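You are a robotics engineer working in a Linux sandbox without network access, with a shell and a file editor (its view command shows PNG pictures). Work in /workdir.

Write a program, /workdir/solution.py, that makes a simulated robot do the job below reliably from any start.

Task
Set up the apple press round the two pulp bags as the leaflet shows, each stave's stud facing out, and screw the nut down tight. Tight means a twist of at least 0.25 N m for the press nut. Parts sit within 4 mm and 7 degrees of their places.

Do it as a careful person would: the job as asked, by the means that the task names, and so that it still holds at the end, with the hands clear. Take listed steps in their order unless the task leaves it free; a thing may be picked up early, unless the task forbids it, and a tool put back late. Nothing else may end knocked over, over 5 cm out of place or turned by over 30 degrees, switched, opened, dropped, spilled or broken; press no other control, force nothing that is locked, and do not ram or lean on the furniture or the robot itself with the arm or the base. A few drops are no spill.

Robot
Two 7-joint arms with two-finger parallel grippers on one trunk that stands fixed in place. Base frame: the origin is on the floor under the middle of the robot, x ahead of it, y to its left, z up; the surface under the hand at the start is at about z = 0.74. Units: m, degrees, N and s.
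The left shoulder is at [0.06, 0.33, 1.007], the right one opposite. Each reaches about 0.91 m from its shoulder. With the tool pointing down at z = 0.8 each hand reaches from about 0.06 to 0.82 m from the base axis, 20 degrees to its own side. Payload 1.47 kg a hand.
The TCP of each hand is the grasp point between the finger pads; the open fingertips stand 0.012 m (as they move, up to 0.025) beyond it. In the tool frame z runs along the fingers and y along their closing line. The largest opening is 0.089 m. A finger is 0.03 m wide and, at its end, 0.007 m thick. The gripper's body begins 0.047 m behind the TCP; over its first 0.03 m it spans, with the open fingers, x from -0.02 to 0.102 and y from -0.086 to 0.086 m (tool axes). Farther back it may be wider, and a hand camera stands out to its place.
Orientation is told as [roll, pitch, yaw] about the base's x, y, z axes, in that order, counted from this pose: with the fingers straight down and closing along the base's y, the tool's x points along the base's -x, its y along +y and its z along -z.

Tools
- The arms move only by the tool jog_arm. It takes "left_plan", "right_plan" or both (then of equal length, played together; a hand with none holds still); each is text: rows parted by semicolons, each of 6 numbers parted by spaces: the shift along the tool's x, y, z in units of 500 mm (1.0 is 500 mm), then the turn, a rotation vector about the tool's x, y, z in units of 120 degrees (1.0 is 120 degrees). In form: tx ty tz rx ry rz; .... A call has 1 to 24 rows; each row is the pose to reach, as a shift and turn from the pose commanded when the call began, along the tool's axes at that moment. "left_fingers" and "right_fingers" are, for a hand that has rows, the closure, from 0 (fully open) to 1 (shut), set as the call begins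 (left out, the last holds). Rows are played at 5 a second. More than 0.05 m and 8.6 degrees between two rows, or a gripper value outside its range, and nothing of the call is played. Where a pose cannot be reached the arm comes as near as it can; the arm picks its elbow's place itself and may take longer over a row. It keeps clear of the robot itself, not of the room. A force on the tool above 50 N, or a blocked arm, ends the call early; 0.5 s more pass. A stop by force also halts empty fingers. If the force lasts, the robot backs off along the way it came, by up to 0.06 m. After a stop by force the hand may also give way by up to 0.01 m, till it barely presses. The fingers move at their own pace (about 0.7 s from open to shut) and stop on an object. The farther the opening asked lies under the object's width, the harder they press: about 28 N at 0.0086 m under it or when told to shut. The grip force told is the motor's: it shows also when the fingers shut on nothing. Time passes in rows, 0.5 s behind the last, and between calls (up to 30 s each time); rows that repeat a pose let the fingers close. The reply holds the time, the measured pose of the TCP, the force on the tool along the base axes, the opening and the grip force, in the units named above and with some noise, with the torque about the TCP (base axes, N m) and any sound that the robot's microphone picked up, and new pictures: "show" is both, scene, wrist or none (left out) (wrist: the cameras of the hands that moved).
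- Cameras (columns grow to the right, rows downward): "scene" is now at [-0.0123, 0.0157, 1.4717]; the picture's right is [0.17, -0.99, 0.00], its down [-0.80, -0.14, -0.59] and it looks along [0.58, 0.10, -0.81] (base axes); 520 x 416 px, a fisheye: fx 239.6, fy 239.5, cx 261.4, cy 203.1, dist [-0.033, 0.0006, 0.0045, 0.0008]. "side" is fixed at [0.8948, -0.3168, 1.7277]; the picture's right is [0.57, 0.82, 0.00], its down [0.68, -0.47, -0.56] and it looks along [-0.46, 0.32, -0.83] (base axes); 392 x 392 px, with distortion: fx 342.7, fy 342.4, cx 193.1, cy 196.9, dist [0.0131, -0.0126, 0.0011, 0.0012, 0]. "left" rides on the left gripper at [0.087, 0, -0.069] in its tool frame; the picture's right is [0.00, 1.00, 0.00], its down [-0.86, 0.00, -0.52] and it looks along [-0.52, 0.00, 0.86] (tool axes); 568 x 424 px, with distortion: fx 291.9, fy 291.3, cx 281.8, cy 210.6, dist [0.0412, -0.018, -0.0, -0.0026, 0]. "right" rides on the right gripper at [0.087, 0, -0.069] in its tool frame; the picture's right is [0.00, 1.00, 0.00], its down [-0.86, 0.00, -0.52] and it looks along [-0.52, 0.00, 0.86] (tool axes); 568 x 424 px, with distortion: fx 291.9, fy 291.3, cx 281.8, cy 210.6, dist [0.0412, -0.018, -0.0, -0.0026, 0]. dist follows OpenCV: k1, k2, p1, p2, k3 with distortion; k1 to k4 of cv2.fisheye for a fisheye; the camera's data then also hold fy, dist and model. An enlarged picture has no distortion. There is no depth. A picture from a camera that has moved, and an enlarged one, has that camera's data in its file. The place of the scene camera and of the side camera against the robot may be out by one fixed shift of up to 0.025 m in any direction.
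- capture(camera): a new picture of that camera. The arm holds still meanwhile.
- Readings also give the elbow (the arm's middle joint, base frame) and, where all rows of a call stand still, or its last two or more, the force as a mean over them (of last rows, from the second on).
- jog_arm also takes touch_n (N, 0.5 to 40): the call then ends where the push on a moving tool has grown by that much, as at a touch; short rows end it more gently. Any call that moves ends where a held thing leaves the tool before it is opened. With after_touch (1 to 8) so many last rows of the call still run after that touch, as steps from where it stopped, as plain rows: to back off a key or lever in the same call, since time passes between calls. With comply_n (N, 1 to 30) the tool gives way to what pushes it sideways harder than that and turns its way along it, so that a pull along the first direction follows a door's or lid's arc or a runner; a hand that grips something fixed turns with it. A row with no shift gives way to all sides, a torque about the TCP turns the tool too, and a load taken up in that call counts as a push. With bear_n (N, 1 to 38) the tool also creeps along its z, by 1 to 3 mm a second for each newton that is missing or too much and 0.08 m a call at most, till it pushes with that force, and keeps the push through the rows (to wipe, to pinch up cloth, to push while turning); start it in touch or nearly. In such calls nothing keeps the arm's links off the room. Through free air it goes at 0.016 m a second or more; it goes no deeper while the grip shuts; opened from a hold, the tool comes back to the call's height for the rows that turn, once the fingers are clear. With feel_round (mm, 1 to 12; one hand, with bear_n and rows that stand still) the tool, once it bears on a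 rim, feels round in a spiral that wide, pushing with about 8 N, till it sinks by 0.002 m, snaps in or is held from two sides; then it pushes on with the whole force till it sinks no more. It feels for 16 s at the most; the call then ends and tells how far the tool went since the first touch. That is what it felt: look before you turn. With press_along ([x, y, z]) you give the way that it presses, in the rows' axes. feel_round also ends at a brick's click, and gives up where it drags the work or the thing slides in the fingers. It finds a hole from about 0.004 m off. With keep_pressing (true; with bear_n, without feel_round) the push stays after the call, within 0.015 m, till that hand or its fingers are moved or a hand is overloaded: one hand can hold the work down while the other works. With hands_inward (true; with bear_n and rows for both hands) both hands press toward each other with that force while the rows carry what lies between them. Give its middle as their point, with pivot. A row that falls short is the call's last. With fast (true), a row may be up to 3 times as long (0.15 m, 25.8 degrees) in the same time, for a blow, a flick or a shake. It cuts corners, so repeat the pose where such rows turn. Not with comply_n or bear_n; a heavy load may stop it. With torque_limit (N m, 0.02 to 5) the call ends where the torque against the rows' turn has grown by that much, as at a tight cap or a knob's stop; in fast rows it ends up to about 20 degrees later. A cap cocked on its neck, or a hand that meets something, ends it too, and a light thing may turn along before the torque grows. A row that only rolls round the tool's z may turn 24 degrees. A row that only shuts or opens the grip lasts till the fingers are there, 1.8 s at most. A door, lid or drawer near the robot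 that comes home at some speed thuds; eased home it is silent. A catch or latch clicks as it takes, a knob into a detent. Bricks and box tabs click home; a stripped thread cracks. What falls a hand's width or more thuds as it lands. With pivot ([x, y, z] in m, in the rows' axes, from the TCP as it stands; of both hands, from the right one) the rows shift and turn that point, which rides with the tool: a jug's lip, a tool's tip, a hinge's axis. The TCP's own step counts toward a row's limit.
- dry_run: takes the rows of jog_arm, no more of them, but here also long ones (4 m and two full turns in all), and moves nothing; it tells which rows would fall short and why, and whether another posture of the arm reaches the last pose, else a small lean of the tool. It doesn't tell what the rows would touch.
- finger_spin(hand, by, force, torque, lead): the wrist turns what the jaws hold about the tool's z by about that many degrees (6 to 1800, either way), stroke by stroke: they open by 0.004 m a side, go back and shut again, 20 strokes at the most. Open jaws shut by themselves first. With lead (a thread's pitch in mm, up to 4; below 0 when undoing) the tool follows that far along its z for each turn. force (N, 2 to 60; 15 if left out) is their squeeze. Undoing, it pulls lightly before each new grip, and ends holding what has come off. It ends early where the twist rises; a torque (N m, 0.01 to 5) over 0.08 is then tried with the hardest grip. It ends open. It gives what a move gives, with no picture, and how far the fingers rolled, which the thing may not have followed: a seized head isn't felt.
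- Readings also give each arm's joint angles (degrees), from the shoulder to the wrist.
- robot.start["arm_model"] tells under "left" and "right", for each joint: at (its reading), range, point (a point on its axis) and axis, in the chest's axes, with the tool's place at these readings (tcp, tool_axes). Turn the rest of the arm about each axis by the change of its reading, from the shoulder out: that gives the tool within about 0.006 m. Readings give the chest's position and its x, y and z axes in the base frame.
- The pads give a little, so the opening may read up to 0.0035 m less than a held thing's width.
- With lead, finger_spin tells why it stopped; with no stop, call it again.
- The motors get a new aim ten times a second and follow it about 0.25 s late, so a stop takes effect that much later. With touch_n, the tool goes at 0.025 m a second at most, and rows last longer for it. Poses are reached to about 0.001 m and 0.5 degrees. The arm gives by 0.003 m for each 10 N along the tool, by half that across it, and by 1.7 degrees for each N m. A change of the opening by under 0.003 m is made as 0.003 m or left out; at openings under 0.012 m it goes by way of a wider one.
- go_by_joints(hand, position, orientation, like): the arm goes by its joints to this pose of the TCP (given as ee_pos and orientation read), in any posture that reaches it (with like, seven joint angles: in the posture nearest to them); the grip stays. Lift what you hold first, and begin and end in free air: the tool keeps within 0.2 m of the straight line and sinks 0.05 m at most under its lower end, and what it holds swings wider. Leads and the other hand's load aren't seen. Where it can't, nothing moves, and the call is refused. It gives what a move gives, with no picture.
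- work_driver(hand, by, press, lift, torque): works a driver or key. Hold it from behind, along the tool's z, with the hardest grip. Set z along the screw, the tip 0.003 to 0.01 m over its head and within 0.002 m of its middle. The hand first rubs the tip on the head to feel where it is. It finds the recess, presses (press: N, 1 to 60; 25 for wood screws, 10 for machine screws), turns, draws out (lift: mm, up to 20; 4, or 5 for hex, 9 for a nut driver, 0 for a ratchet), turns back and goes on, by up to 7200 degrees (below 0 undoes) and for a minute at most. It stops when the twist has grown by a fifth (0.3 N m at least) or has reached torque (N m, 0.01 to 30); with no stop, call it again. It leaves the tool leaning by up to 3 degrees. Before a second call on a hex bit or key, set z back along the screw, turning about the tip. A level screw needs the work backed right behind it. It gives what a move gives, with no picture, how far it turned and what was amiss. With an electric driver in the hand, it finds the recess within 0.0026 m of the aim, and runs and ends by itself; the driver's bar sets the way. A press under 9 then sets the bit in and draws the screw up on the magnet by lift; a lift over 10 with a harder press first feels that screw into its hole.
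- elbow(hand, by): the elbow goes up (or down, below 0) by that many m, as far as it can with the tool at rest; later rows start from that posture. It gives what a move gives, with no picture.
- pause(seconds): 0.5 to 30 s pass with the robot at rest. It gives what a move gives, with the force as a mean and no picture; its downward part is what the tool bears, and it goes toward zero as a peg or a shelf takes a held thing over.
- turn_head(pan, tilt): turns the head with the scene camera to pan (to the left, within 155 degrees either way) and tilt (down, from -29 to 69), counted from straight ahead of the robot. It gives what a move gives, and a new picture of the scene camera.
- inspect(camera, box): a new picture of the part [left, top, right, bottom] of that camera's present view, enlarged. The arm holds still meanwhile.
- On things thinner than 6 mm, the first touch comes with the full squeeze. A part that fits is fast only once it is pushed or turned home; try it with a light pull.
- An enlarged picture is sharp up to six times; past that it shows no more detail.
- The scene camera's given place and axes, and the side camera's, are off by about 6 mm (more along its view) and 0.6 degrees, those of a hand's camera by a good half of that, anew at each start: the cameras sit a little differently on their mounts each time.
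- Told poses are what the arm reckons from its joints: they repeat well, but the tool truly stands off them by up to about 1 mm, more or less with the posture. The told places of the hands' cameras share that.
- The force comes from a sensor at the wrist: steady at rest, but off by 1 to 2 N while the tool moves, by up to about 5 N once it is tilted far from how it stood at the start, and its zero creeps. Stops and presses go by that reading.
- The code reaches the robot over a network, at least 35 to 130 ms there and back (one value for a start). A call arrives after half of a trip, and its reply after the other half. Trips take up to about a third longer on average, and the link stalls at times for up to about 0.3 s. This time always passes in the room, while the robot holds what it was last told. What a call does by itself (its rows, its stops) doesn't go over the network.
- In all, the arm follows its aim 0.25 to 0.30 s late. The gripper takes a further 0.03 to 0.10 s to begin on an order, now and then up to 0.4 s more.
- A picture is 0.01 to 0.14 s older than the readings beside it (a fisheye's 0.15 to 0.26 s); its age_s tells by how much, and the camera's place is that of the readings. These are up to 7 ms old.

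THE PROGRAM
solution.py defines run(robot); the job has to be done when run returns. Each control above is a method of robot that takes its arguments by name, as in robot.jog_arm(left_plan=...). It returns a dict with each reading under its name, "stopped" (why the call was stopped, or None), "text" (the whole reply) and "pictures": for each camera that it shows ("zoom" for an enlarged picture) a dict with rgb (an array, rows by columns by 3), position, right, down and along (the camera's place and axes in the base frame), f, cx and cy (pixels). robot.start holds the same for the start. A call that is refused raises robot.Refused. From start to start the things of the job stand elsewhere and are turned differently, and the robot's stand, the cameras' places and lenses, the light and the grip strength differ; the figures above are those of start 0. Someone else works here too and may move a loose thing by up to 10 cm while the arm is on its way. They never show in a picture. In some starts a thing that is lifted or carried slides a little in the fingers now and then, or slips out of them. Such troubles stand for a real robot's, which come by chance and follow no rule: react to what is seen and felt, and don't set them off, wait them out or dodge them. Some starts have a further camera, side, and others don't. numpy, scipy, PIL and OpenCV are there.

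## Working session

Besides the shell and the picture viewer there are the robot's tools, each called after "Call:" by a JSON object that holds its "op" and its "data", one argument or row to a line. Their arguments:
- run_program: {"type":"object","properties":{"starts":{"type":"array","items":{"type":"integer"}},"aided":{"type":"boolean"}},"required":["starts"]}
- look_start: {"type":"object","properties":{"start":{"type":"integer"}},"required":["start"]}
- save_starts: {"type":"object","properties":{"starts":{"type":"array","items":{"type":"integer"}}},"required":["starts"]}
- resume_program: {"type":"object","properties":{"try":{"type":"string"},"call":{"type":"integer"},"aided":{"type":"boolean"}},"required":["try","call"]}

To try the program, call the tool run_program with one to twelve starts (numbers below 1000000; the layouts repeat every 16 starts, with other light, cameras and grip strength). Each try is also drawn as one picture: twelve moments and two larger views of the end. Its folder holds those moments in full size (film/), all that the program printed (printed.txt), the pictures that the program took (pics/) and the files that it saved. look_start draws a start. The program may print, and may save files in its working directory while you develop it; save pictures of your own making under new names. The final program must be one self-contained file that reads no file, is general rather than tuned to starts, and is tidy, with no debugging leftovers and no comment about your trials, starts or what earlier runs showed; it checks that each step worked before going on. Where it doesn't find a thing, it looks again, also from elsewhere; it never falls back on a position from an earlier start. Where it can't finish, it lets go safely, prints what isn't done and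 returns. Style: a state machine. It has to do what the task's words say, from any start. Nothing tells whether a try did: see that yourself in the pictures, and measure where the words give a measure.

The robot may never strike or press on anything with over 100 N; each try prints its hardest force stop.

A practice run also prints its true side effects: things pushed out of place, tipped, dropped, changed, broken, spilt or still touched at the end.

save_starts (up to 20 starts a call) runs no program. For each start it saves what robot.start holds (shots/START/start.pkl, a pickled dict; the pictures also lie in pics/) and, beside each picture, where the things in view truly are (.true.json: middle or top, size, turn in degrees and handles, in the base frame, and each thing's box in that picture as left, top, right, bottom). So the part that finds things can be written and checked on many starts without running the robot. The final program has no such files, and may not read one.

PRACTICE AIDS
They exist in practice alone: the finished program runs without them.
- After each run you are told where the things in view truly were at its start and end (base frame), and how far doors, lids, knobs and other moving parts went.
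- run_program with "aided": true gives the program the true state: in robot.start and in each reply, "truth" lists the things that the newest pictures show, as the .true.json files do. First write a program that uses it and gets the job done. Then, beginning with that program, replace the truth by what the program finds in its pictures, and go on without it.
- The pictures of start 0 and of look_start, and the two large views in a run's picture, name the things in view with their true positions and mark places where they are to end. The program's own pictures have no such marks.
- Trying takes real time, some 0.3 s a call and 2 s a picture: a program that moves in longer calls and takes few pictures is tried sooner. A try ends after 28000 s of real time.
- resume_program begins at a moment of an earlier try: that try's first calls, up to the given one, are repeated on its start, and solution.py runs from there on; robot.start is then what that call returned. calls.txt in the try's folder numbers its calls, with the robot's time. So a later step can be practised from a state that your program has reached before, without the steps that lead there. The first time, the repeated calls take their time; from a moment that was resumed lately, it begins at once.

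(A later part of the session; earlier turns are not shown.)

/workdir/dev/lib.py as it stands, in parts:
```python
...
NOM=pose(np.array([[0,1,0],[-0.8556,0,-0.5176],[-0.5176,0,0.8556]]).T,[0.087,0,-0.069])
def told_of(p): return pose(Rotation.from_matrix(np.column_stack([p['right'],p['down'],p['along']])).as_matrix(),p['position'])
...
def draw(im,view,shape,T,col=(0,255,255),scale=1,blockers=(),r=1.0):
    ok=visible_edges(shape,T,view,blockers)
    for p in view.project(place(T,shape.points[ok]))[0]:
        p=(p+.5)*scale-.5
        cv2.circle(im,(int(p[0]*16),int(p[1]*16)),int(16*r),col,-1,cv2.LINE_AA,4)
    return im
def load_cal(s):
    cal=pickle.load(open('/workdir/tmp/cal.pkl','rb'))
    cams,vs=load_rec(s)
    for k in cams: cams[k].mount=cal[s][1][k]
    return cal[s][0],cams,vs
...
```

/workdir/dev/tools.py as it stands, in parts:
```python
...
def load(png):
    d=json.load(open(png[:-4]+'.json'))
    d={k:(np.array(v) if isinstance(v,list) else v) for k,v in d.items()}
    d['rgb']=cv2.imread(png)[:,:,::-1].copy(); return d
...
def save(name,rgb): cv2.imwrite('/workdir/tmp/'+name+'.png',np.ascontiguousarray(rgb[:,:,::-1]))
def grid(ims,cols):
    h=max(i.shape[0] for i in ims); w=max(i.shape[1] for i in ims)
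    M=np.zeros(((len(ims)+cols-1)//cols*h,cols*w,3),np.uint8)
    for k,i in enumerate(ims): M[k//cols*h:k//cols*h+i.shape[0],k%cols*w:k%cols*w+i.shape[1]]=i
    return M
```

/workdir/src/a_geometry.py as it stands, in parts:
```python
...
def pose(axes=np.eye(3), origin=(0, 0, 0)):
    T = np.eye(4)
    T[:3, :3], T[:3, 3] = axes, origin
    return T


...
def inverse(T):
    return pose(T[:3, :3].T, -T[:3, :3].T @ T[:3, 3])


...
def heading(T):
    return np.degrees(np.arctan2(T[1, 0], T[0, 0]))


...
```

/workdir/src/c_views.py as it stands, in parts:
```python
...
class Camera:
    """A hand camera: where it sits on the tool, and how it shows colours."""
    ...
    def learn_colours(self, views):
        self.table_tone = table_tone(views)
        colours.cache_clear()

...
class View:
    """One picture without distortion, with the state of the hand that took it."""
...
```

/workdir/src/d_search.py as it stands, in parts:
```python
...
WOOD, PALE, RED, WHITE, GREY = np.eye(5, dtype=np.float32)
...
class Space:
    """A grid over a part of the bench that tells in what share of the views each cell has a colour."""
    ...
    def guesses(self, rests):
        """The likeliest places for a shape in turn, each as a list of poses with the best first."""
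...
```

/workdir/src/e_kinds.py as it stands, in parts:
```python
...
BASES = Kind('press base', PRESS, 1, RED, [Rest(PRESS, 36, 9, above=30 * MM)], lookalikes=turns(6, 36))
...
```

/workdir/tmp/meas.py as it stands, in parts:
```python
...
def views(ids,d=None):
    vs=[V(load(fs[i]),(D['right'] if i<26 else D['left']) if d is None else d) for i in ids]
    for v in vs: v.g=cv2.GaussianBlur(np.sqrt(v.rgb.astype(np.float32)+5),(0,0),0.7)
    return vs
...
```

```bash
cd /workdir && cat src/i_job.py
```

```text
# ---------------------------------------------------------------- the job

# Where the left camera looks from and at, counted from the press, and how it is turned; the right one mirrors it.
CLOSE_STATIONS = [((-0.03, 0.10, 0.33), 180), ((0.02, 0.06, 0.36), 70), ((-0.16, -0.04, 0.31), 220)]
WIDE_STATIONS = [((-0.15, 0.12, 0.43), (-0.18, 0.12, 0)), ((-0.04, 0.30, 0.43), (-0.06, 0.30, 0)),
                 ((0.12, 0.16, 0.43), (0.05, 0.18, 0)), ((0.02, 0.24, 0.43), (0.18, 0.16, 0)),
                 ((0.10, 0.50, 0.43), (0.08, 0.42, 0)), ((-0.15, 0.50, 0.43), (-0.18, 0.43, 0))]
SETBACKS_IN_A_ROW = 14
TIGHT = 0.45


class State(enum.Enum):
    """Each state is run by the job's method of that name, which gives the next one."""

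    FIND_PRESS = enum.auto()
    CALIBRATE = enum.auto()
    SURVEY = enum.auto()
    CHOOSE = enum.auto()
    LOOK = enum.auto()
    PICK = enum.auto()
    DRAG = enum.auto()
    CARRY = enum.auto()
    FIND_STUD = enum.auto()
    HAND_OVER = enum.auto()
    SEAT = enum.auto()
    VERIFY = enum.auto()
    SET_DOWN = enum.auto()
    TIGHTEN = enum.auto()
    RECOVER = enum.auto()
    FINISH = enum.auto()
    DONE = enum.auto()


class Job:
    """The state machine. A state that fails raises a Setback, which leads to RECOVER."""

    def __init__(self, robot):
        self.bench = Bench()
        self.arms = left, right = Arm(robot, 'left', self.bench), Arm(robot, 'right', self.bench)
        left.other, right.other = right, left
        self.planner = Planner(self.bench, self.arms)
        self.plan, self.seats, self.unsure_spot = None, [], None
        self.setbacks = self.surveys = self.parts_seen = 0
        self.calibrated = self.tight = False

    def run(self, state=State.FIND_PRESS):
        while state is not State.DONE:
            try:
                state = getattr(self, state.name.lower())()
            except Setback as setback:
                print(f'{state.name}: {setback}')
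                self.setbacks += 1
                state = State.RECOVER if self.setbacks <= SETBACKS_IN_A_ROW else State.FINISH

    @property
    def holder(self):
        return next((arm for arm in self.arms if arm.held), None)

    def open_steps(self):
        """The leaflet's steps that are still to do, each with the seats that are left."""
        filled = [(part.kind, part.seat) for part in self.bench.parts]
        steps = [(kind, [seat for seat in seats if (kind, seat) not in filled]) for kind, seats in STEPS]
        return [(kind, seats) for kind, seats in steps if seats]

    def park(self):
        """Sends both arms home, beginning with one that has a way."""
        with contextlib.suppress(Setback):
            self.arms[0].go_home()
        for arm in self.arms[::-1]:
            arm.go_home()

    def sidestep(self):
        """A shift of the cameras that differs from each look round to the next."""
        self.surveys += 1
        return turn(Z, 137 * self.surveys)[:3, :3] @ [0.06, 0, -0.03] * (self.surveys > 2)

    def wide_views(self, arm, aside):
        middle, mirror = self.bench.press.pose[:3, 3], np.array([1, arm.sign, 1])
        return [arm.picture() for eye, target in WIDE_STATIONS
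                if arm.aim(middle + mirror * (eye + aside), middle + mirror * (target + aside * [1, 1, 0]), 180)]

    def near_views(self, spot, aside):
        arm = self.arms[int(spot[1] < self.bench.press.pose[1, 3])]
        arm.ready_to_look()
        spot = np.array([*spot[:2], TABLE + 0.02])
        return [arm.picture() for offset in level(circle(0.11, 3, 180), 0.36)
                if arm.aim(spot + offset * [1, arm.sign, 1] + aside, spot, 180)]

    def search(self, views, middle, reach):
        self.bench.survey(views, middle[:2] - reach, middle[:2] + reach)

    # ------------------------------------------------------------ finding things

    def find_press(self):
        self.park()
        aside, views = self.sidestep(), []
        for arm in self.arms:
            arm.ready_to_look()
            if not arm.aim(aside + [0.40, arm.sign * 0.28, 1.2], aside * [2, 3, 0] + [0.52, arm.sign * 0.03, TABLE], 180):
                raise Setback(f'the {arm.side} arm cannot look over the bench')
            views.append(arm.picture())
            arm.camera.learn_colours(views[-1:])
        found = self.bench.find_press(views)
        if found is None:
            raise Setback('the press base is not in sight')
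        self.bench.parts = [Part(BASES, found)]
        return State.CALIBRATE

    def calibrate(self):
        """Measures the press and the cameras' mounts from many sides, and finds all the other things."""
        middle, aside, close, wide = self.bench.press.pose[:3, 3], self.sidestep(), [], []
        for arm in self.arms[::-1]:
            arm.ready_to_look()
            close += [arm.picture(middle + 0.07 * Z, 0.125) for eye, yaw in CLOSE_STATIONS
                      if arm.aim(middle + np.multiply(eye, [1, arm.sign, 1]), middle + 0.07 * Z, arm.sign * yaw)]
            wide += self.wide_views(arm, aside)
        self.bench.press.pose, quality = calibrate(self.bench.press.pose, close + wide)
        if quality < 0.6:
            raise Setback('the pictures of the press base do not agree')
        for arm in self.arms:
            arm.camera.learn_colours([view for view in wide if view.camera is arm.camera])
        self.search(wide, middle + 0.03 * X, [0.38, 0.7])
        self.calibrated, self.parts_seen = True, len(self.bench.parts)
        return State.CHOOSE

    def survey(self):
        """Looks round the spot that is in doubt; over the whole bench if there is none or that doesn't help."""
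        spot, self.unsure_spot, aside = self.unsure_spot, None, self.sidestep()
        if spot is not None:
            self.search(self.near_views(spot, aside / 2), spot, 0.24)
            return State.SURVEY if len(self.bench.parts) < self.parts_seen else State.CHOOSE
        views = []
        for arm in self.arms:
            arm.ready_to_look()
            views += self.wide_views(arm, aside)
        self.bench.refind_press(views)
        self.search(views, self.bench.press.pose[:3, 3] + 0.03 * X, [0.38, 0.7])
        self.parts_seen = len(self.bench.parts)
        return State.CHOOSE

    # ------------------------------------------------------------ taking a part

    def choose(self):
        """Plans to take a part for the next step; else to draw one clear, or to lay aside what is next to one."""
        if not self.open_steps():
            return State.FINISH
        kind, self.seats = self.open_steps()[0]
        parts = self.bench.loose(kind)
        if not parts:
            raise Setback(f'no {kind.name} is in sight')
        self.plan = self.planner.pick(parts, self.seats)[1] or self.planner.drag(parts, self.seats)[1]
        if not self.plan:
            self.plan, self.seats = self.planner.pick(self.bench.neighbours(parts), [])[1], []
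        if not self.plan:
            raise Setback(f'no {kind.name} can be reached')
        return State.LOOK

    def look(self):
        """Measures the chosen part from above it."""
        arm, part, tool, posture, way, opening = self.plan[:6]
        arm.other.go_home()
        if arm.opening > opening + 3 * MM:
            arm.fingers(opening)
        arm.travel(way[:1], postures=[posture])
        before, view = part.pose, arm.picture(part.middle, part.shape.radius + 0.035)
        if not self.bench.refit(part, [view]):
            raise Setback(f'the {part.kind.name} is not where it was')
        distance, angle = apart(part.pose @ inverse(before) @ tool, tool)
        if distance > 12 * MM or angle > 12:
            return State.CHOOSE
        if isinstance(self.plan, Drag):
            return State.DRAG
        found = self.planner.approach(arm, part, self.plan.grasp, arm.trace([tool], arm.joints))
        if not found:
            raise Setback(f'the {part.kind.name} has less room than it seemed')
        self.plan = found[1]
        return State.PICK

    def pick(self):
        arm, part, _, _, way, opening, grasp = self.plan
        if arm.ease_in(way, opening) > 2.5 * MM:
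            raise Setback(f'the fingers met something on their way to the {part.kind.name}')
        self.bench.vacated.append(part.middle[:2])
        arm.grip(part, grasp.width)
        arm.leave()
        return State.CARRY

    def drag(self):
        arm, part, tool, _, way, opening, by = self.plan
        arm.ease_in(way, opening)
        if not arm.feel(raised(tool, -0.01), 3, 2 * MM):
            raise Setback(f'the fingers found no {part.kind.name} to draw')
        arm.play([arm.tool, *line(arm.tool, shift(by) @ arm.tool, 5 * MM)], bear_n=6)
        part.pose = shift(by) @ part.pose
        arm.leave()
        self.unsure_spot, self.setbacks = part.middle, self.setbacks + 1
        return State.SURVEY

    # ------------------------------------------------------------ bringing it to its seat

    def carry(self):
        """Decides how the part in hand gets to a seat."""
        arm, self.plan = self.holder, None
        part = arm.held
        if self.seats and (part.stud_seen or part.kind is not STAVES):
            self.plan = self.planner.seating(arm, part.kind, arm.hold, arm.width, self.seats, part)[1]
            if self.plan:
                return State.SEAT
        if self.seats and part.kind is STAVES:
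            self.plan = self.planner.hand_over(arm, self.seats)[1]
            if self.plan:
                return State.HAND_OVER if part.stud_seen else State.FIND_STUD
        return State.SET_DOWN

    def present(self):
        """Brings the stave to where it is to be passed."""
        giver, _, tool, posture = self.plan[:4]
        if not giver.is_at(tool):
            giver.other.go_home()
            giver.travel([tool], postures=[posture])

    def find_stud(self):
        """Lets the other camera look at the face of the stave that is likeliest to have the stud."""
        self.present()
        giver, part = self.plan[:2]
        sights = unit([(1, y, z) for y in (0, 0.6, -0.6) for z in (0.6, 0, -0.6)]) @ part.pose[:3, :3].T
        spots = place(part.pose, [STUD, STUD * [1, 1, -1]])
        hidden = [giver.body[0].hides(place(inverse(giver.tool), part.middle + 0.2 * sight),
                                      place(inverse(giver.tool), spots)) @ [3, 0.5] for sight in sights]
        giver.other.look(part.middle, sights, 0.2, np.array(hidden))
        view = giver.other.picture(part.middle, 0.07)
        giver.measure_load(view)
        find_stud(part, [view], [giver.body])
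        giver.take(part, giver.width)
        if not part.stud_seen:
            raise Setback('the stud was not on the side that was looked at')
        return State.CARRY

    def hand_over(self):
        self.present()
        giver, part, _, _, grasp, posture = self.plan
        taker, opening = giver.other, grasp.width + 2 * PASSING_SLACK
        if abs(taker.opening - opening) > 0.03:
            taker.fingers(opening)
        stand_off = backed(part.pose @ grasp.pose, STAND_OFF)
        taker.travel([stand_off], postures=[taker.trace([stand_off], posture)])
        giver.measure_load(taker.picture(part.middle, 0.07))
        tool = part.pose @ grasp.pose
        if not can_pass(inverse(giver.hold), giver.width, grasp) or apart(backed(tool, STAND_OFF), stand_off)[0] > 0.02:
            raise Setback('the stave has slid in the fingers')
        if taker.ease_in([backed(tool, STAND_OFF / 2), tool], opening) > 2.5 * MM:
            raise Setback('the fingers met something on their way to the stave')
        taker.grip(part, grasp.width)
        giver.fingers(giver.width + 2 * PASSING_SLACK)
        giver.move(backed(giver.tool, STAND_OFF))
        return State.CARRY

    def seat(self):
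        """Lines the part up over its seat by a picture of both, and lowers it by feel."""
        arm, part, tool, posture, opening, seat, T = self.plan
        entry = part.kind.entry
        arm.other.go_home()
        over = self.bench.press.pose @ T @ shift(entry) @ inverse(arm.hold)
        arm.travel([over], postures=[arm.trace([over], posture)])
        view = arm.picture((part.middle + place(self.bench.press.pose @ T, part.shape.middle)) / 2, part.shape.radius + 0.04)
        arm.measure_load(view)
        self.bench.refit_press(view)
        goal = self.bench.press.pose @ T
        tool = goal @ inverse(arm.hold)
        if Mover(arm.width, self.bench.bodies(part)).room(tool, MM) < 0:
            raise Setback(f'the {part.kind.name} has slid too far in the fingers')
        arm.move(raised(tool, entry[2]), speed=0.08)
        touched = arm.feel(raised(tool, -6 * MM), 5, 4 * MM)
        height = part.pose[2, 3] - goal[2, 3]
        if not touched or height > 2.5 * MM:
            arm.move(raised(arm.tool, entry[2] - height), speed=0.08)
            raise Setback(f'the {part.kind.name} stopped {height / MM:.0f} mm over its seat')
        part.seat = seat
        if part.kind is NUTS:
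            return State.TIGHTEN
        arm.release(opening)
        part.pose = goal
        arm.leave()
        return State.VERIFY

    def verify(self):
        """Checks that the part has stayed in its seat."""
        arm, part = self.plan[:2]
        goal, views = part.pose, [arm.picture(part.middle, part.shape.radius + 0.02)]
        if not self.bench.is_seated(part, goal, views):
            for sight in level(circle(0.35, 2, 90), 1):
                arm.look(part.middle, [sight], 0.26)
                views.append(arm.picture(part.middle, part.shape.radius + 0.03))
            if not self.bench.is_seated(part, goal, views):
                part.seat = None
                raise Setback(f'the {part.kind.name} does not sit right')
        self.plan, self.setbacks = None, 0
        return State.CHOOSE

    def set_down(self):
        """Lays the part in hand on a free spot."""
        arm = self.holder
        self.setbacks += 1
        self.plan = self.planner.clearing(arm, self.seats)[1]
        if not self.plan:
            raise Setback(f'there is no free spot for the {arm.held.kind.name}')
        _, part, tool, posture, opening = self.plan[:5]
        arm.other.go_home()
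        arm.travel([raised(tool, 0.03)], postures=[arm.trace([raised(tool, 0.03)], posture)])
        arm.feel(raised(tool, -0.02), 4)
        arm.release(opening)
        arm.leave()
        self.plan, self.unsure_spot = None, part.middle
        return State.SURVEY

    def tighten(self):
        arm, part = self.plan[:2]
        arm.release(0.075)
        arm.leave()
        return State.FINISH

    # ------------------------------------------------------------ after a setback, and at the end

    def recover(self):
        """Gets both hands into free air, and goes on with what is held or with a fresh look."""
        if self.plan:
            self.planner.failed.append(self.plan.tool)
            self.plan, self.unsure_spot = None, self.plan.part.middle
        self.arms[0].call('pause', seconds=0.5)
        for arm in sorted(self.arms, key=lambda arm: arm.held is not None):
            arm.leave()
        if self.holder:
            self.unsure_spot = None
            return State.SET_DOWN if self.setbacks % 5 == 0 else State.CARRY
        return State.SURVEY if self.calibrated else State.FIND_PRESS

    def finish(self):
        """Lets go of what is held, gets the hands clear, and tells what isn't done."""
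        self.seats = []
        with contextlib.suppress(Setback):
            if self.holder:
                self.set_down()
        with contextlib.suppress(Setback):
            if arm := self.holder:
                arm.feel(raised(arm.tool, TABLE - arm.tool[2, 3]), 4)
                arm.release(arm.width + 0.01)
        for step in (*(arm.leave for arm in self.arms), self.park):
            with contextlib.suppress(Setback):
                step()
        left = [f'{len(seats)} x {kind.name} not set' for kind, seats in self.open_steps()]
        left += [] if self.tight else ['nut not tight']
        print('Not done: ' + ', '.join(left) + '.' if left else 'The press is set up and the nut is tight.')
        return State.DONE
```

```bash
cd /workdir && cat dev/mock.py dev/lib.py tmp/f1.py; ls runs runs/* | head -80
```

```text
"""mock.py START [opts]: runs the program against a crude stand-in for the robot, built from my own models"""
import sys,os; sys.path.insert(0,'/workdir/dev')
exec(compile(open('/workdir/dev/lib.py').read(),'/workdir/dev/lib.py','exec'))
exec(compile(open('/workdir/dev/dev_run.py').read(),'/workdir/dev/dev_run.py','exec'))
KN={k.name:k for k in KINDS}; NM={'pulp bag':'bag','press hoop':'hoop','bridge block':'bridge','press':'press base'}
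def world(s):
    lab=pickle.load(open('/workdir/tmp/lab.pkl','rb'))[s]; det=pickle.load(open(f'/workdir/tmp/det{s}.pkl','rb'))
    ps=[Part(KN[NM.get(n,n)],T) for n,T in lab]+[Part(KN[n],T) for n,T in det if n in('rack','tray','washer','nut')]
    P=ps[0].pose
    L=pickle.load(open('/workdir/tmp/leaf.pkl','rb'))[s]
    if s in (17,22,27,31,24): L=on_table(P[0,3]+(.2 if s!=31 else .17),P[1,3],3)
    ps.append(Part(LEAFLETS,L))
    if not any(p.kind is WASHERS for p in ps): ps.append(Part(WASHERS,on_table(P[0,3]-.215,P[1,3]-.075,0)))
    return ps
def decal(o,z): return prism(o,z-1,z+.05)
COL={'press base':(150,45,40),'nut':(150,45,40),'leaflet':(225,225,220),'washer':(220,220,222),'tray':(215,215,210),'rack':(240,215,150),'bag':(238,208,135),'bridge':(240,218,160),'hoop':(55,55,58),'stave':(205,150,88),'half plate':(190,135,75)}
def planes_of(pieces): return [(p*MM,np.unique(ConvexHull(p*MM).equations.round(6)+0.,axis=0)) for p in pieces]
DRAW={k.name:[(a,b,COL[k.name]) for a,b in planes_of([p/MM for p in k.shape.pieces])] for k in KINDS}
DRAW['stave'][1]=(*DRAW['stave'][1][:2],(190,165,40)); DRAW['press base'][0]=(*DRAW['press base'][0][:2],(200,200,205))
for n,ps,c in (('press base',[decal(turned(rectangle(56.7,67.4,-15.3,15.3),a),52) for a in SOCKET_ANGLES],(70,20,18)),('press base',[box(-48,48,-6,6,36,44)],(175,60,50)),
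    ('rack',[decal(rectangle(-5.5,5.5,y-19,y+19),28) for y in range(-96,97,48)],(110,90,55)),('bridge',[decal(circle(8,16),24)],(80,65,40)),('washer',[decal(circle(7.6,16),10)],(70,65,60)),('nut',[decal(circle(7.4,16),20.5)],(50,20,20))):
    DRAW[n]+=[(a,b,c) for a,b in planes_of(ps)]
LIGHT=unit([.3,.45,1])
def render(things,C,f,c,size=(568,424)):
    u,v=np.meshgrid((np.arange(size[0])-c[0])/f,(np.arange(size[1])-c[1])/f); D=np.dstack([u,v,np.ones_like(u)]).astype(np.float32)
    dz=D@C[2,:3].astype(np.float32); Zb=np.where(dz<-1e-3,(TABLE-C[2,3])/np.minimum(dz,-1e-3),9).astype(np.float32)
    im=np.empty(D.shape,np.float32); im[:]=(128,104,84)
    for pieces,T in things:
        A=inverse(C)@T; shade=(T[:3,:3].T@LIGHT)
        for pts,pl,col in pieces:
            q=place(A,pts)
            if q[:,2].max()<.01: continue
            if q[:,2].min()<.01: x0,y0,x1,y1=0,0,*size
            else:
                p=q[:,:2]/q[:,2:]*f+c; x0,y0=np.maximum(p.min(0).astype(int),0); x1,y1=np.minimum(p.max(0).astype(int)+2,size)
            if x1<=x0 or y1<=y0: continue
            n=(pl[:,:3]@A[:3,:3].T); d=(pl[:,3]-n@A[:3,3]).astype(np.float32); n=n.astype(np.float32)
            R=D[y0:y1,x0:x1]; en=np.zeros(R.shape[:2],np.float32); lv=en+9; k=np.zeros(R.shape[:2],np.int16)
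            for i in range(len(n)):
                r=R[...,0]*n[i,0]+R[...,1]*n[i,1]+n[i,2]
                with np.errstate(all='ignore'): t=-d[i]/r
                if d[i]>0:
                    t=np.where(r<0,t,99); m=t>en; en=np.where(m,t,en); k[m]=i
                else: lv=np.minimum(lv,np.where(r>0,t,99))
            hit=(en<lv)&(en<Zb[y0:y1,x0:x1]+1e-5)&(en>0)
            Zb[y0:y1,x0:x1][hit]=en[hit]; im[y0:y1,x0:x1][hit]=(.82+.2*pl[:,:3]@shade)[k[hit],None]*np.array(col)
    return np.clip(cv2.GaussianBlur(im,(0,0),.6),0,255).astype(np.uint8)
@functools.cache
def hand_draw(w): return [(a,b,(25,25,25)) for a,b in planes_of(finger_pieces(w))]
FLOOR=Solids([prism(circle(102,24),29,36),*ring(99,102.3,36,54,24)]); FLOOR_NUT=Solids([prism(circle(7,12),30,203)])
class Mock:
    class Refused(Exception): pass
    def __init__(s,n,opts):
        s.start=pickle.load(open(f'/workdir/shots/{n%16}/start.pkl','rb')); s.parts=world(n); s.t=0; s.opts=opts; s.rng=np.random.default_rng(int(opts.get('seed',0)))
        s.ch={k:Chain(s.start,k) for k in('left','right')}; s.q={k:np.radians(s.start[k+'_joint angles']) for k in s.ch}
        s.T={k:tool_of(s.start,k) for k in s.ch}; s.w={k:FULL_OPENING for k in s.ch}; s.hold={k:None for k in s.ch}
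        s.mount={k:Camera(s.start['pictures'][k],s.T[k]).mount for k in s.ch}; s.hits=0
    def reply(s,stopped=None,pics=None):
        r=dict(t=s.t,stopped=stopped,text='',pictures=pics or {})
        for k in s.ch:
            r.update({k+'_ee_pos':s.T[k][:3,3].copy(),k+'_orientation':Rotation.from_matrix((s.T[k]@DOWN)[:3,:3]).as_euler('xyz',degrees=True),k+'_joint angles':np.degrees(s.q[k]),k+'_opening':s.w[k],k+'_contact_force':np.zeros(3),k+'_moment':np.zeros(3),k+'_gripper_force':28.*bool(s.hold[k])})
        return r
    def room(s,k,T,spare=None):
        h=s.hold[k]; o='left' if k=='right' else 'right'
        th=[p for p in s.parts if not(h and p is h[0]) and p is not spare]
        r=Mover(s.w[k],[p.body for p in th]+[(gripper(whole_mm(s.w[o])),s.T[o])]).room(T,.002)
        if h:
            P=s.parts[0]; near=np.linalg.norm((T@h[1])[:2,3]-P.pose[:2,3])<.075
            r=min(r,gap(h[0].shape,T@h[1],[((FLOOR_NUT if h[0].kind is NUTS else FLOOR) if p is P and near else p.shape,p.pose) for p in th],min(.002,place(T@h[1],h[0].shape.corners)[:,2].min()-TABLE)))
        return r
    def put(s,k,T):
        s.T[k]=T
        if s.hold[k]: s.hold[k][0].pose=T@s.hold[k][1]
    def fingers(s,k,w):
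        if s.hold[k] and w<=s.w[k]: return
        s.hold[k]=None
        if w<s.w[k]:
            g=np.mgrid[-.014:.0141:.002,-s.w[k]/2:s.w[k]/2:.0005,fingertip(s.w[k])-.036:fingertip(s.w[k]):.002].reshape(3,-1).T
            for p in s.parts:
                if np.linalg.norm(p.middle-s.T[k][:3,3])>.15 or not p.kind.grasps: continue
                y=g[p.shape.distance(place(inverse(p.pose)@s.T[k],g))<0,1]
                if len(y) and np.ptp(y)>w:
                    p.pose=shift(-s.T[k][:3,1]*(y.max()+y.min())/2)@p.pose; w=np.ptp(y)+.0005; s.hold[k]=(p,inverse(s.T[k])@p.pose); break
        s.w[k]=w
    def jog_arm(s,**a):
        k='left' if 'left_plan' in a else 'right'; base=s.T[k]; rows=[np.array(r.split(),float) for r in a[k+'_plan'].split(';')]
        Ts=[base@twist(r*np.repeat([.5,np.radians(120)],3)) for r in rows]
        for A,B in zip([base]+Ts,Ts):
            d,an=apart(A,B); roll=abs(untwist(inverse(A)@B)[3:5]).max()<1e-3
            if d>.05 or an>(24 if roll else 8.6): raise s.Refused('row too long %.3f %.1f'%(d,an))
        if k+'_fingers' in a: s.fingers(k,(1-a[k+'_fingers'])*FULL_OPENING); s.t+=.4
        drag=None
        if 'bear_n' in a and not s.hold[k]: drag=min(s.parts,key=lambda p:gap(gripper(0),base,[p.body],.01))
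        s.t+=.5; r0=s.room(k,base,drag)
        for T in Ts:
            s.t+=.2; q,ok=s.ch[k].solve(T[None],s.q[k][None],8)
            if not ok[0]: note('   MOCK fell short'); return s.reply('fell short')
            r=s.room(k,T,drag)
            if 'touch_n' in a and r<min(r0,0)-.0002:
                for U in line(s.T[k],T,.0004):
                    s.put(k,U)
                    if s.room(k,U)<min(r0,0)-.0002: break
                return s.reply('touch')
            if r<min(r0,0)-.0015: note('   MOCK COLLISION jog',r); s.hits+=1
            if drag: drag.pose=shift(T[:3,3]-s.T[k][:3,3])@drag.pose
            s.q[k]=q[0]; s.put(k,T)
        return s.reply()
    def go_by_joints(s,hand,position,orientation,like):
        k=hand; T=pose(Rotation.from_euler('xyz',orientation,degrees=True).as_matrix(),position)@DOWN
        q,ok=s.ch[k].solve(T[None],np.radians(like)[None],8)
        if not ok[0]: raise s.Refused('out of reach')
        r=min(s.room(k,U) for U in s.ch[k].forward(np.linspace(s.q[k],q[0],25))[0])
        if r<0: note('   MOCK COLLISION swing',r); s.hits+=1
        s.t+=1.3+abs(q[0]-s.q[k]).max()*.6; s.q[k]=q[0]; s.put(k,T); return s.reply()
    def pause(s,seconds): s.t+=seconds; return s.reply()
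    def shot(s,k,f,c):
        C=s.T[k]@s.mount[k]; th=[(DRAW[p.kind.name],p.pose) for p in s.parts]+[(hand_draw(whole_mm(s.w[j])),s.T[j]) for j in s.ch]
        pic=dict(rgb=render(th,C,f,c),f=f,cx=c[0],cy=c[1]); s.t+=.15
        if 'pics' in s.opts: cv2.imwrite('p%04d.jpg'%len(LOG),pic['rgb'][...,::-1])
        return pic
    def capture(s,camera): p=s.start['pictures'][camera]; return s.reply(pics={camera:s.shot(camera,p['f'],np.array([p['cx'],p['cy']]))})
    def inspect(s,camera,box):
        p=s.start['pictures'][camera]; z=568/(box[2]-box[0])
        return s.reply(pics={'zoom':s.shot(camera,p['f']*z,(np.array([p['cx'],p['cy']])+.5-box[:2])*z-.5)})
if __name__=='__main__':
    n=int(sys.argv[1]); opts=dict((a.split('=')+[1])[:2] for a in sys.argv[2:])
    d=f'/workdir/tmp/mock/{n}'; os.system(f'rm -rf {d}; mkdir -p {d}'); os.chdir(d)
    m=Mock(n,opts)
    if 'prof' in opts:
        import cProfile,pstats; pr=cProfile.Profile(); pr.enable()
    job=run(m)
    if 'prof' in opts: pr.disable(); pstats.Stats(pr).sort_stats('cumtime').print_stats(45)
    P=m.parts[0].pose; err=[]
    for p in m.parts:
        if p.kind.seats:
            e=min((apart(P@T,p.pose) for g in p.kind.seats for T in g),key=lambda e:e[0]*1000+e[1]*(p.kind not in(NUTS,WASHERS)))
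            if e[0]>.003 or e[1]>5 and p.kind not in(NUTS,WASHERS): err.append((p.kind.name,np.round(e,3)))
    print('MOCK',n,'t %.0f cpu %.0f'%(m.t,time.process_time()),'hits',m.hits,'bad',err,'states',{k:sum(s[1]==k for s in SNAPS) for k in('survey','drag','set_down','hand_over','recover')})
import glob, sys, pickle, json, time
sys.path.insert(0,'/workdir/dev')
for f in sorted(glob.glob('/workdir/src/[a-y]_*.py')): exec(compile(open(f).read(),f,'exec'))
from tools import save, grid, load
R0=np.diag([-1.,1,-1])
def tool_of(r,side): return pose(Rotation.from_euler('xyz',r[side+'_orientation'],degrees=True).as_matrix()@R0,r[side+'_ee_pos'])
NOM=pose(np.array([[0,1,0],[-0.8556,0,-0.5176],[-0.5176,0,0.8556]]).T,[0.087,0,-0.069])
def told_of(p): return pose(Rotation.from_matrix(np.column_stack([p['right'],p['down'],p['along']])).as_matrix(),p['position'])
def load_rec(s):
    rec=pickle.load(open(glob.glob(f'/workdir/runs/00[67]_start{s}/rec.pkl')[0],'rb'))
    cams={}; vs=[]
    for r in rec:
        T=told_of(r['pic'])@inverse(NOM)
        if r['side'] not in cams: cams[r['side']]=Camera(r['pic'],T)
        v=View(r['pic'],cams[r['side']],T,0.0889); v.side=r['side']; v.tag=r['tag']; vs.append(v)
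    return cams,vs
def truth(s):
    th={}
    for f in glob.glob(f'/workdir/shots/{s%16}/pics/*.true.json'):
        for t in json.load(open(f))['things']: th[(t['name'],tuple(t['centre']))]=t
    return list(th.values())
def draw(im,view,shape,T,col=(0,255,255),scale=1,blockers=(),r=1.0):
    ok=visible_edges(shape,T,view,blockers)
    for p in view.project(place(T,shape.points[ok]))[0]:
        p=(p+.5)*scale-.5
        cv2.circle(im,(int(p[0]*16),int(p[1]*16)),int(16*r),col,-1,cv2.LINE_AA,4)
    return im
def load_cal(s):
    cal=pickle.load(open('/workdir/tmp/cal.pkl','rb'))
    cams,vs=load_rec(s)
    for k in cams: cams[k].mount=cal[s][1][k]
    return cal[s][0],cams,vs
def onz(v,uv,z):
    d=v.pose[:3,:3]@np.r_[(np.array(uv,float)-v.centre)/v.f,1]; e=v.pose[:3,3]
    return e+d*(z-e[2])/d[2]
def tri(vs,uvs):
    M=np.zeros((3,3));b=np.zeros(3)
    for v,uv in zip(vs,uvs):
        d=unit(v.pose[:3,:3]@np.r_[(np.array(uv,float)-v.centre)/v.f,1]);Q=np.eye(3)-np.outer(d,d);M+=Q;b+=Q@v.pose[:3,3]
    P=np.linalg.solve(M,b); return P,np.array([np.linalg.norm(v.project(P)[0]-uv) for v,uv in zip(vs,uvs)])
def crop(v,P,half,scale):
    u=v.project(np.array(P))[0].round().astype(int)
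    M=np.array([[scale,0,(half-u[0]+.5)*scale-.5],[0,scale,(half-u[1]+.5)*scale-.5]],float)
    return cv2.warpAffine(v.rgb,M,(2*half*scale,2*half*scale),flags=cv2.INTER_CUBIC),M
def cropdraw(v,P,half,scale,items,r=1.0):
    im,M=crop(v,P,half,scale)
    for shape,T in items:
        ok=visible_edges(shape,T,v,())
        for p in v.project(place(T,shape.points[ok]))[0]:
            p=M@np.r_[p,1]; cv2.circle(im,(int(p[0]*16),int(p[1]*16)),int(16*r),(0,255,255),-1,cv2.LINE_AA,4)
    return im
def edges_of(*pieces): return joined(*[hull_edges(p) for p in pieces])
def pfit(build,p0,Ts,viewsets,names=None,reaches=(4,3,2,1.5,1,1),step=3.0,allowed=None,prior=5.0,blockers=None):
    """build(p)->(pieces,edges); poses Ts (one per view set) and parameters fitted together"""
    p=np.array(p0,float); Ts=list(Ts); n=len(p)
    allowed=spread(5,5,.01,.001,.001,5) if allowed is None else allowed
    for reach in reaches:
        pcs,ed=build(p); sh=Shape(pcs,ed,step)
        cnt=[len(spaced(a,b,step)) for a,b,_,_ in ed]
        def pts(q): return np.vstack([a+(np.arange(c)[:,None]+.5)/c*(b-a) for (a,b,_,_),c in zip(build(q)[1],cnt)])*MM
        D=np.stack([(pts(p+0.01*e)-sh.points)/0.01 for e in np.eye(n)],-1)
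        ms=[];maps=[]
        for k,(T,vs) in enumerate(zip(Ts,viewsets)):
            for v in vs:
                seen=visible_edges(sh,T,v,blockers[k] if blockers else ())
                if seen.sum()<4: continue
                m=Match(sh,T,v,reach*MM,seen)
                rows=np.zeros((len(m.gaps),n+6*len(Ts)))
                rows[:,:n]=np.einsum('ni,nij->nj',m.rows[:,:3],D[seen]); rows[:,n+6*k:n+6*k+6]=m.rows
                m.rows=rows; ms.append(m); maps.append(np.eye(rows.shape[1]))
        x=d=solve_matches(ms,maps,np.r_[np.full(n,prior),np.tile(allowed,len(Ts))],np.zeros(n+6*len(Ts)))
        p+=x[:n]; Ts=[T@twist(x[n+6*k:n+6*k+6]) for k,T in enumerate(Ts)]
    print(dict(zip(names or range(n),p.round(2).tolist())),'doubt',d[:n].round(2),'q %.2f'%np.concatenate([m.agreement for m in ms]).mean())
    return p,Ts,Shape(*build(p),step)
def ortho(vs,x0,x1,y0,y1,res,z=0.74,mode='median'):
    xs=np.arange(x1,x0,-res); ys=np.arange(y1,y0,-res)
    G=np.stack(np.broadcast_arrays(xs[:,None],ys[None,:],z),-1)
    out=[]
    for v in vs:
        u,d=v.project(G); im=sample(v.rgb.astype(np.float32),u)
        ok=(u>1).all(-1)&(u<v.size-2).all(-1)&(d>0)
        if v.tag=='survey': ok&=(u[...,1]<265)
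        im[~ok]=np.nan; out.append(im)
    import warnings
    with warnings.catch_warnings():
        warnings.simplefilter('ignore'); return np.nan_to_num(np.nanmedian(out,0)).astype(np.uint8)
import sys; sys.path.insert(0,'/workdir/dev')
from lib import *
for s in range(16,32):
    P,cams,vs=load_cal(s); d=glob.glob(f'runs/00[67]_start{s}')[0]
    fs=[f for f in sorted(glob.glob(d+'/pics/*.png')) if '000_' not in f][:2]; views=[]
    for f in fs:
        p=load(f); T=told_of(p)@inverse(NOM); c=Camera(p,T); v=View(p,c,T,.0889); c.learn_colours([v]); views.append(v)
    b=Bench()
    gs=Space(views,(0.25,-0.45),(0.85,0.45),RED,()).guesses(BASES.rests)
    fits=[b.fit(BASES,p[:4],views) for p in itertools.islice(gs,3)]
    T=b.find_press(views)
    print(s,views[0].pose[:3,3],['%.2f/%.2f'%(f.quality,f.cover) for f in fits],T is not None and np.round(apart(T,P),3))
runs:
002_start0
003_start0
004_start0
005_start0
006_start16
006_start17
006_start18
006_start19
007_start20
007_start21
007_start22
007_start23
007_start24
007_start25
007_start26
007_start27
007_start28
007_start29
007_start30
007_start31
008_start0
009_start0
010_start0
011_start0

runs/002_start0:
calls.txt
film
film.png
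pics
printed.txt
solution.py

runs/003_start0:
calls.txt
film
film.png
pics
printed.txt
solution.py

runs/004_start0:
calls.txt
film
film.png
pics
printed.txt
solution.py

runs/005_start0:
calls.txt
film
film.png
pics
printed.txt
solution.py

runs/006_start16:
calls.txt
film
film.png
pics
printed.txt
rec.pkl
solution.py

runs/006_start17:
calls.txt
film
film.png
pics
printed.txt
rec.pkl
solution.py

runs/006_start18:
calls.txt
film
film.png
```

```bash
cd /workdir && cat > tmp/f2.py <<'EOF'
import sys; sys.path.insert(0,'/workdir/dev')
from lib import *
ims=[]
for s in range(16,32):
    P,cams,vs=load_cal(s); d=glob.glob(f'runs/00[67]_start{s}')[0]
    fs=[f for f in sorted(glob.glob(d+'/pics/*.png')) if '000_' not in f][:2]; views=[]
    for f in fs:
        p=load(f); T=told_of(p)@inverse(NOM); c=Camera(p,T); v=View(p,c,T,.0889); c.learn_colours([v]); views.append(v)
    gs=list(itertools.islice(Space(views,(0.25,-0.45),(0.85,0.45),RED,()).guesses(BASES.rests),3))
    print(s,views[0].pose[:3,3].round(2),views[1].pose[:3,3].round(2),[((g[0][:2,3]-P[:2,3])*1000).round() for g in gs], heading(gs[0][0]))
    if s<20: ims+=[draw(v.rgb.copy(),v,PRESS,gs[0][0]) for v in views]
save(grid(ims,4),'tmp/a.png') if 0 else cv2.imwrite('tmp/a.png',np.vstack([np.hstack(ims[:4]),np.hstack(ims[4:])])[...,::-1])
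EOF
OMP_NUM_THREADS=1 python3 tmp/f2.py
```

```text
16 [ 0.36 -0.58  1.18] [ 0.65 -0.42  1.16] [array([ -2., -42.]), array([ 14., -30.]), array([-18., -20.])] -9.0
17 [ 0.36 -0.58  1.18] [ 0.65 -0.42  1.16] [array([4., 0.]), array([16., -2.]), array([-0., 32.])] -9.0
18 [ 0.36 -0.58  1.18] [ 0.65 -0.42  1.16] [array([ -2., -21.]), array([-31., -10.]), array([21., 38.])] -9.0
19 [ 0.36 -0.58  1.18] [ 0.65 -0.42  1.16] [array([22., -3.]), array([26.,  7.]), array([10., 31.])] -9.0
20 [ 0.36 -0.58  1.18] [ 0.65 -0.42  1.16] [array([  2., -24.]), array([-23., -14.]), array([-18., -20.])] -9.0
21 [ 0.36 -0.58  1.18] [ 0.65 -0.42  1.16] [array([  5., -73.]), array([  25., -102.]), array([ -19., -105.])] 9.0
22 [ 0.36 -0.58  1.18] [ 0.65 -0.42  1.16] [array([  22., -106.]), array([  -1., -104.]), array([ -1., -60.])] -18.0
23 [ 0.36 -0.58  1.18] [ 0.65 -0.42  1.16] [array([ -4., -11.]), array([12., -7.]), array([-28., -11.])] -18.0
24 [ 0.36 -0.58  1.18] [ 0.65 -0.42  1.16] [array([  3., -13.]), array([-13., -10.]), array([ 27., -17.])] -9.0
25 [ 0.36 -0.58  1.18] [ 0.65 -0.42  1.16] [array([  3., -14.]), array([-29.,  10.]), array([35., 14.])] -9.0
26 [ 0.36 -0.58  1.18] [ 0.65 -0.42  1.16] [array([  1., -68.]), array([-19., -49.]), array([-24., -41.])] 9.0
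27 [ 0.36 -0.58  1.18] [ 0.65 -0.42  1.16] [array([ -5., -21.]), array([ 11., -23.]), array([-41., -21.])] -9.0
28 [ 0.36 -0.58  1.18] [ 0.65 -0.42  1.16] [array([ -3., -28.]), array([-34., -10.]), array([-87.,  50.])] -9.0
29 [ 0.36 -0.58  1.18] [ 0.65 -0.42  1.16] [array([ -3., -23.]), array([-23., -21.]), array([-34.,  -5.])] -9.0
30 [ 0.36 -0.58  1.18] [ 0.65 -0.42  1.16] [array([  6., -24.]), array([-18., -13.]), array([ 90., -16.])] -9.0
31 [ 0.36 -0.58  1.18] [ 0.65 -0.42  1.16] [array([ 13., -19.]), array([ -3., -23.]), array([-26.,  -1.])] -18.0
```

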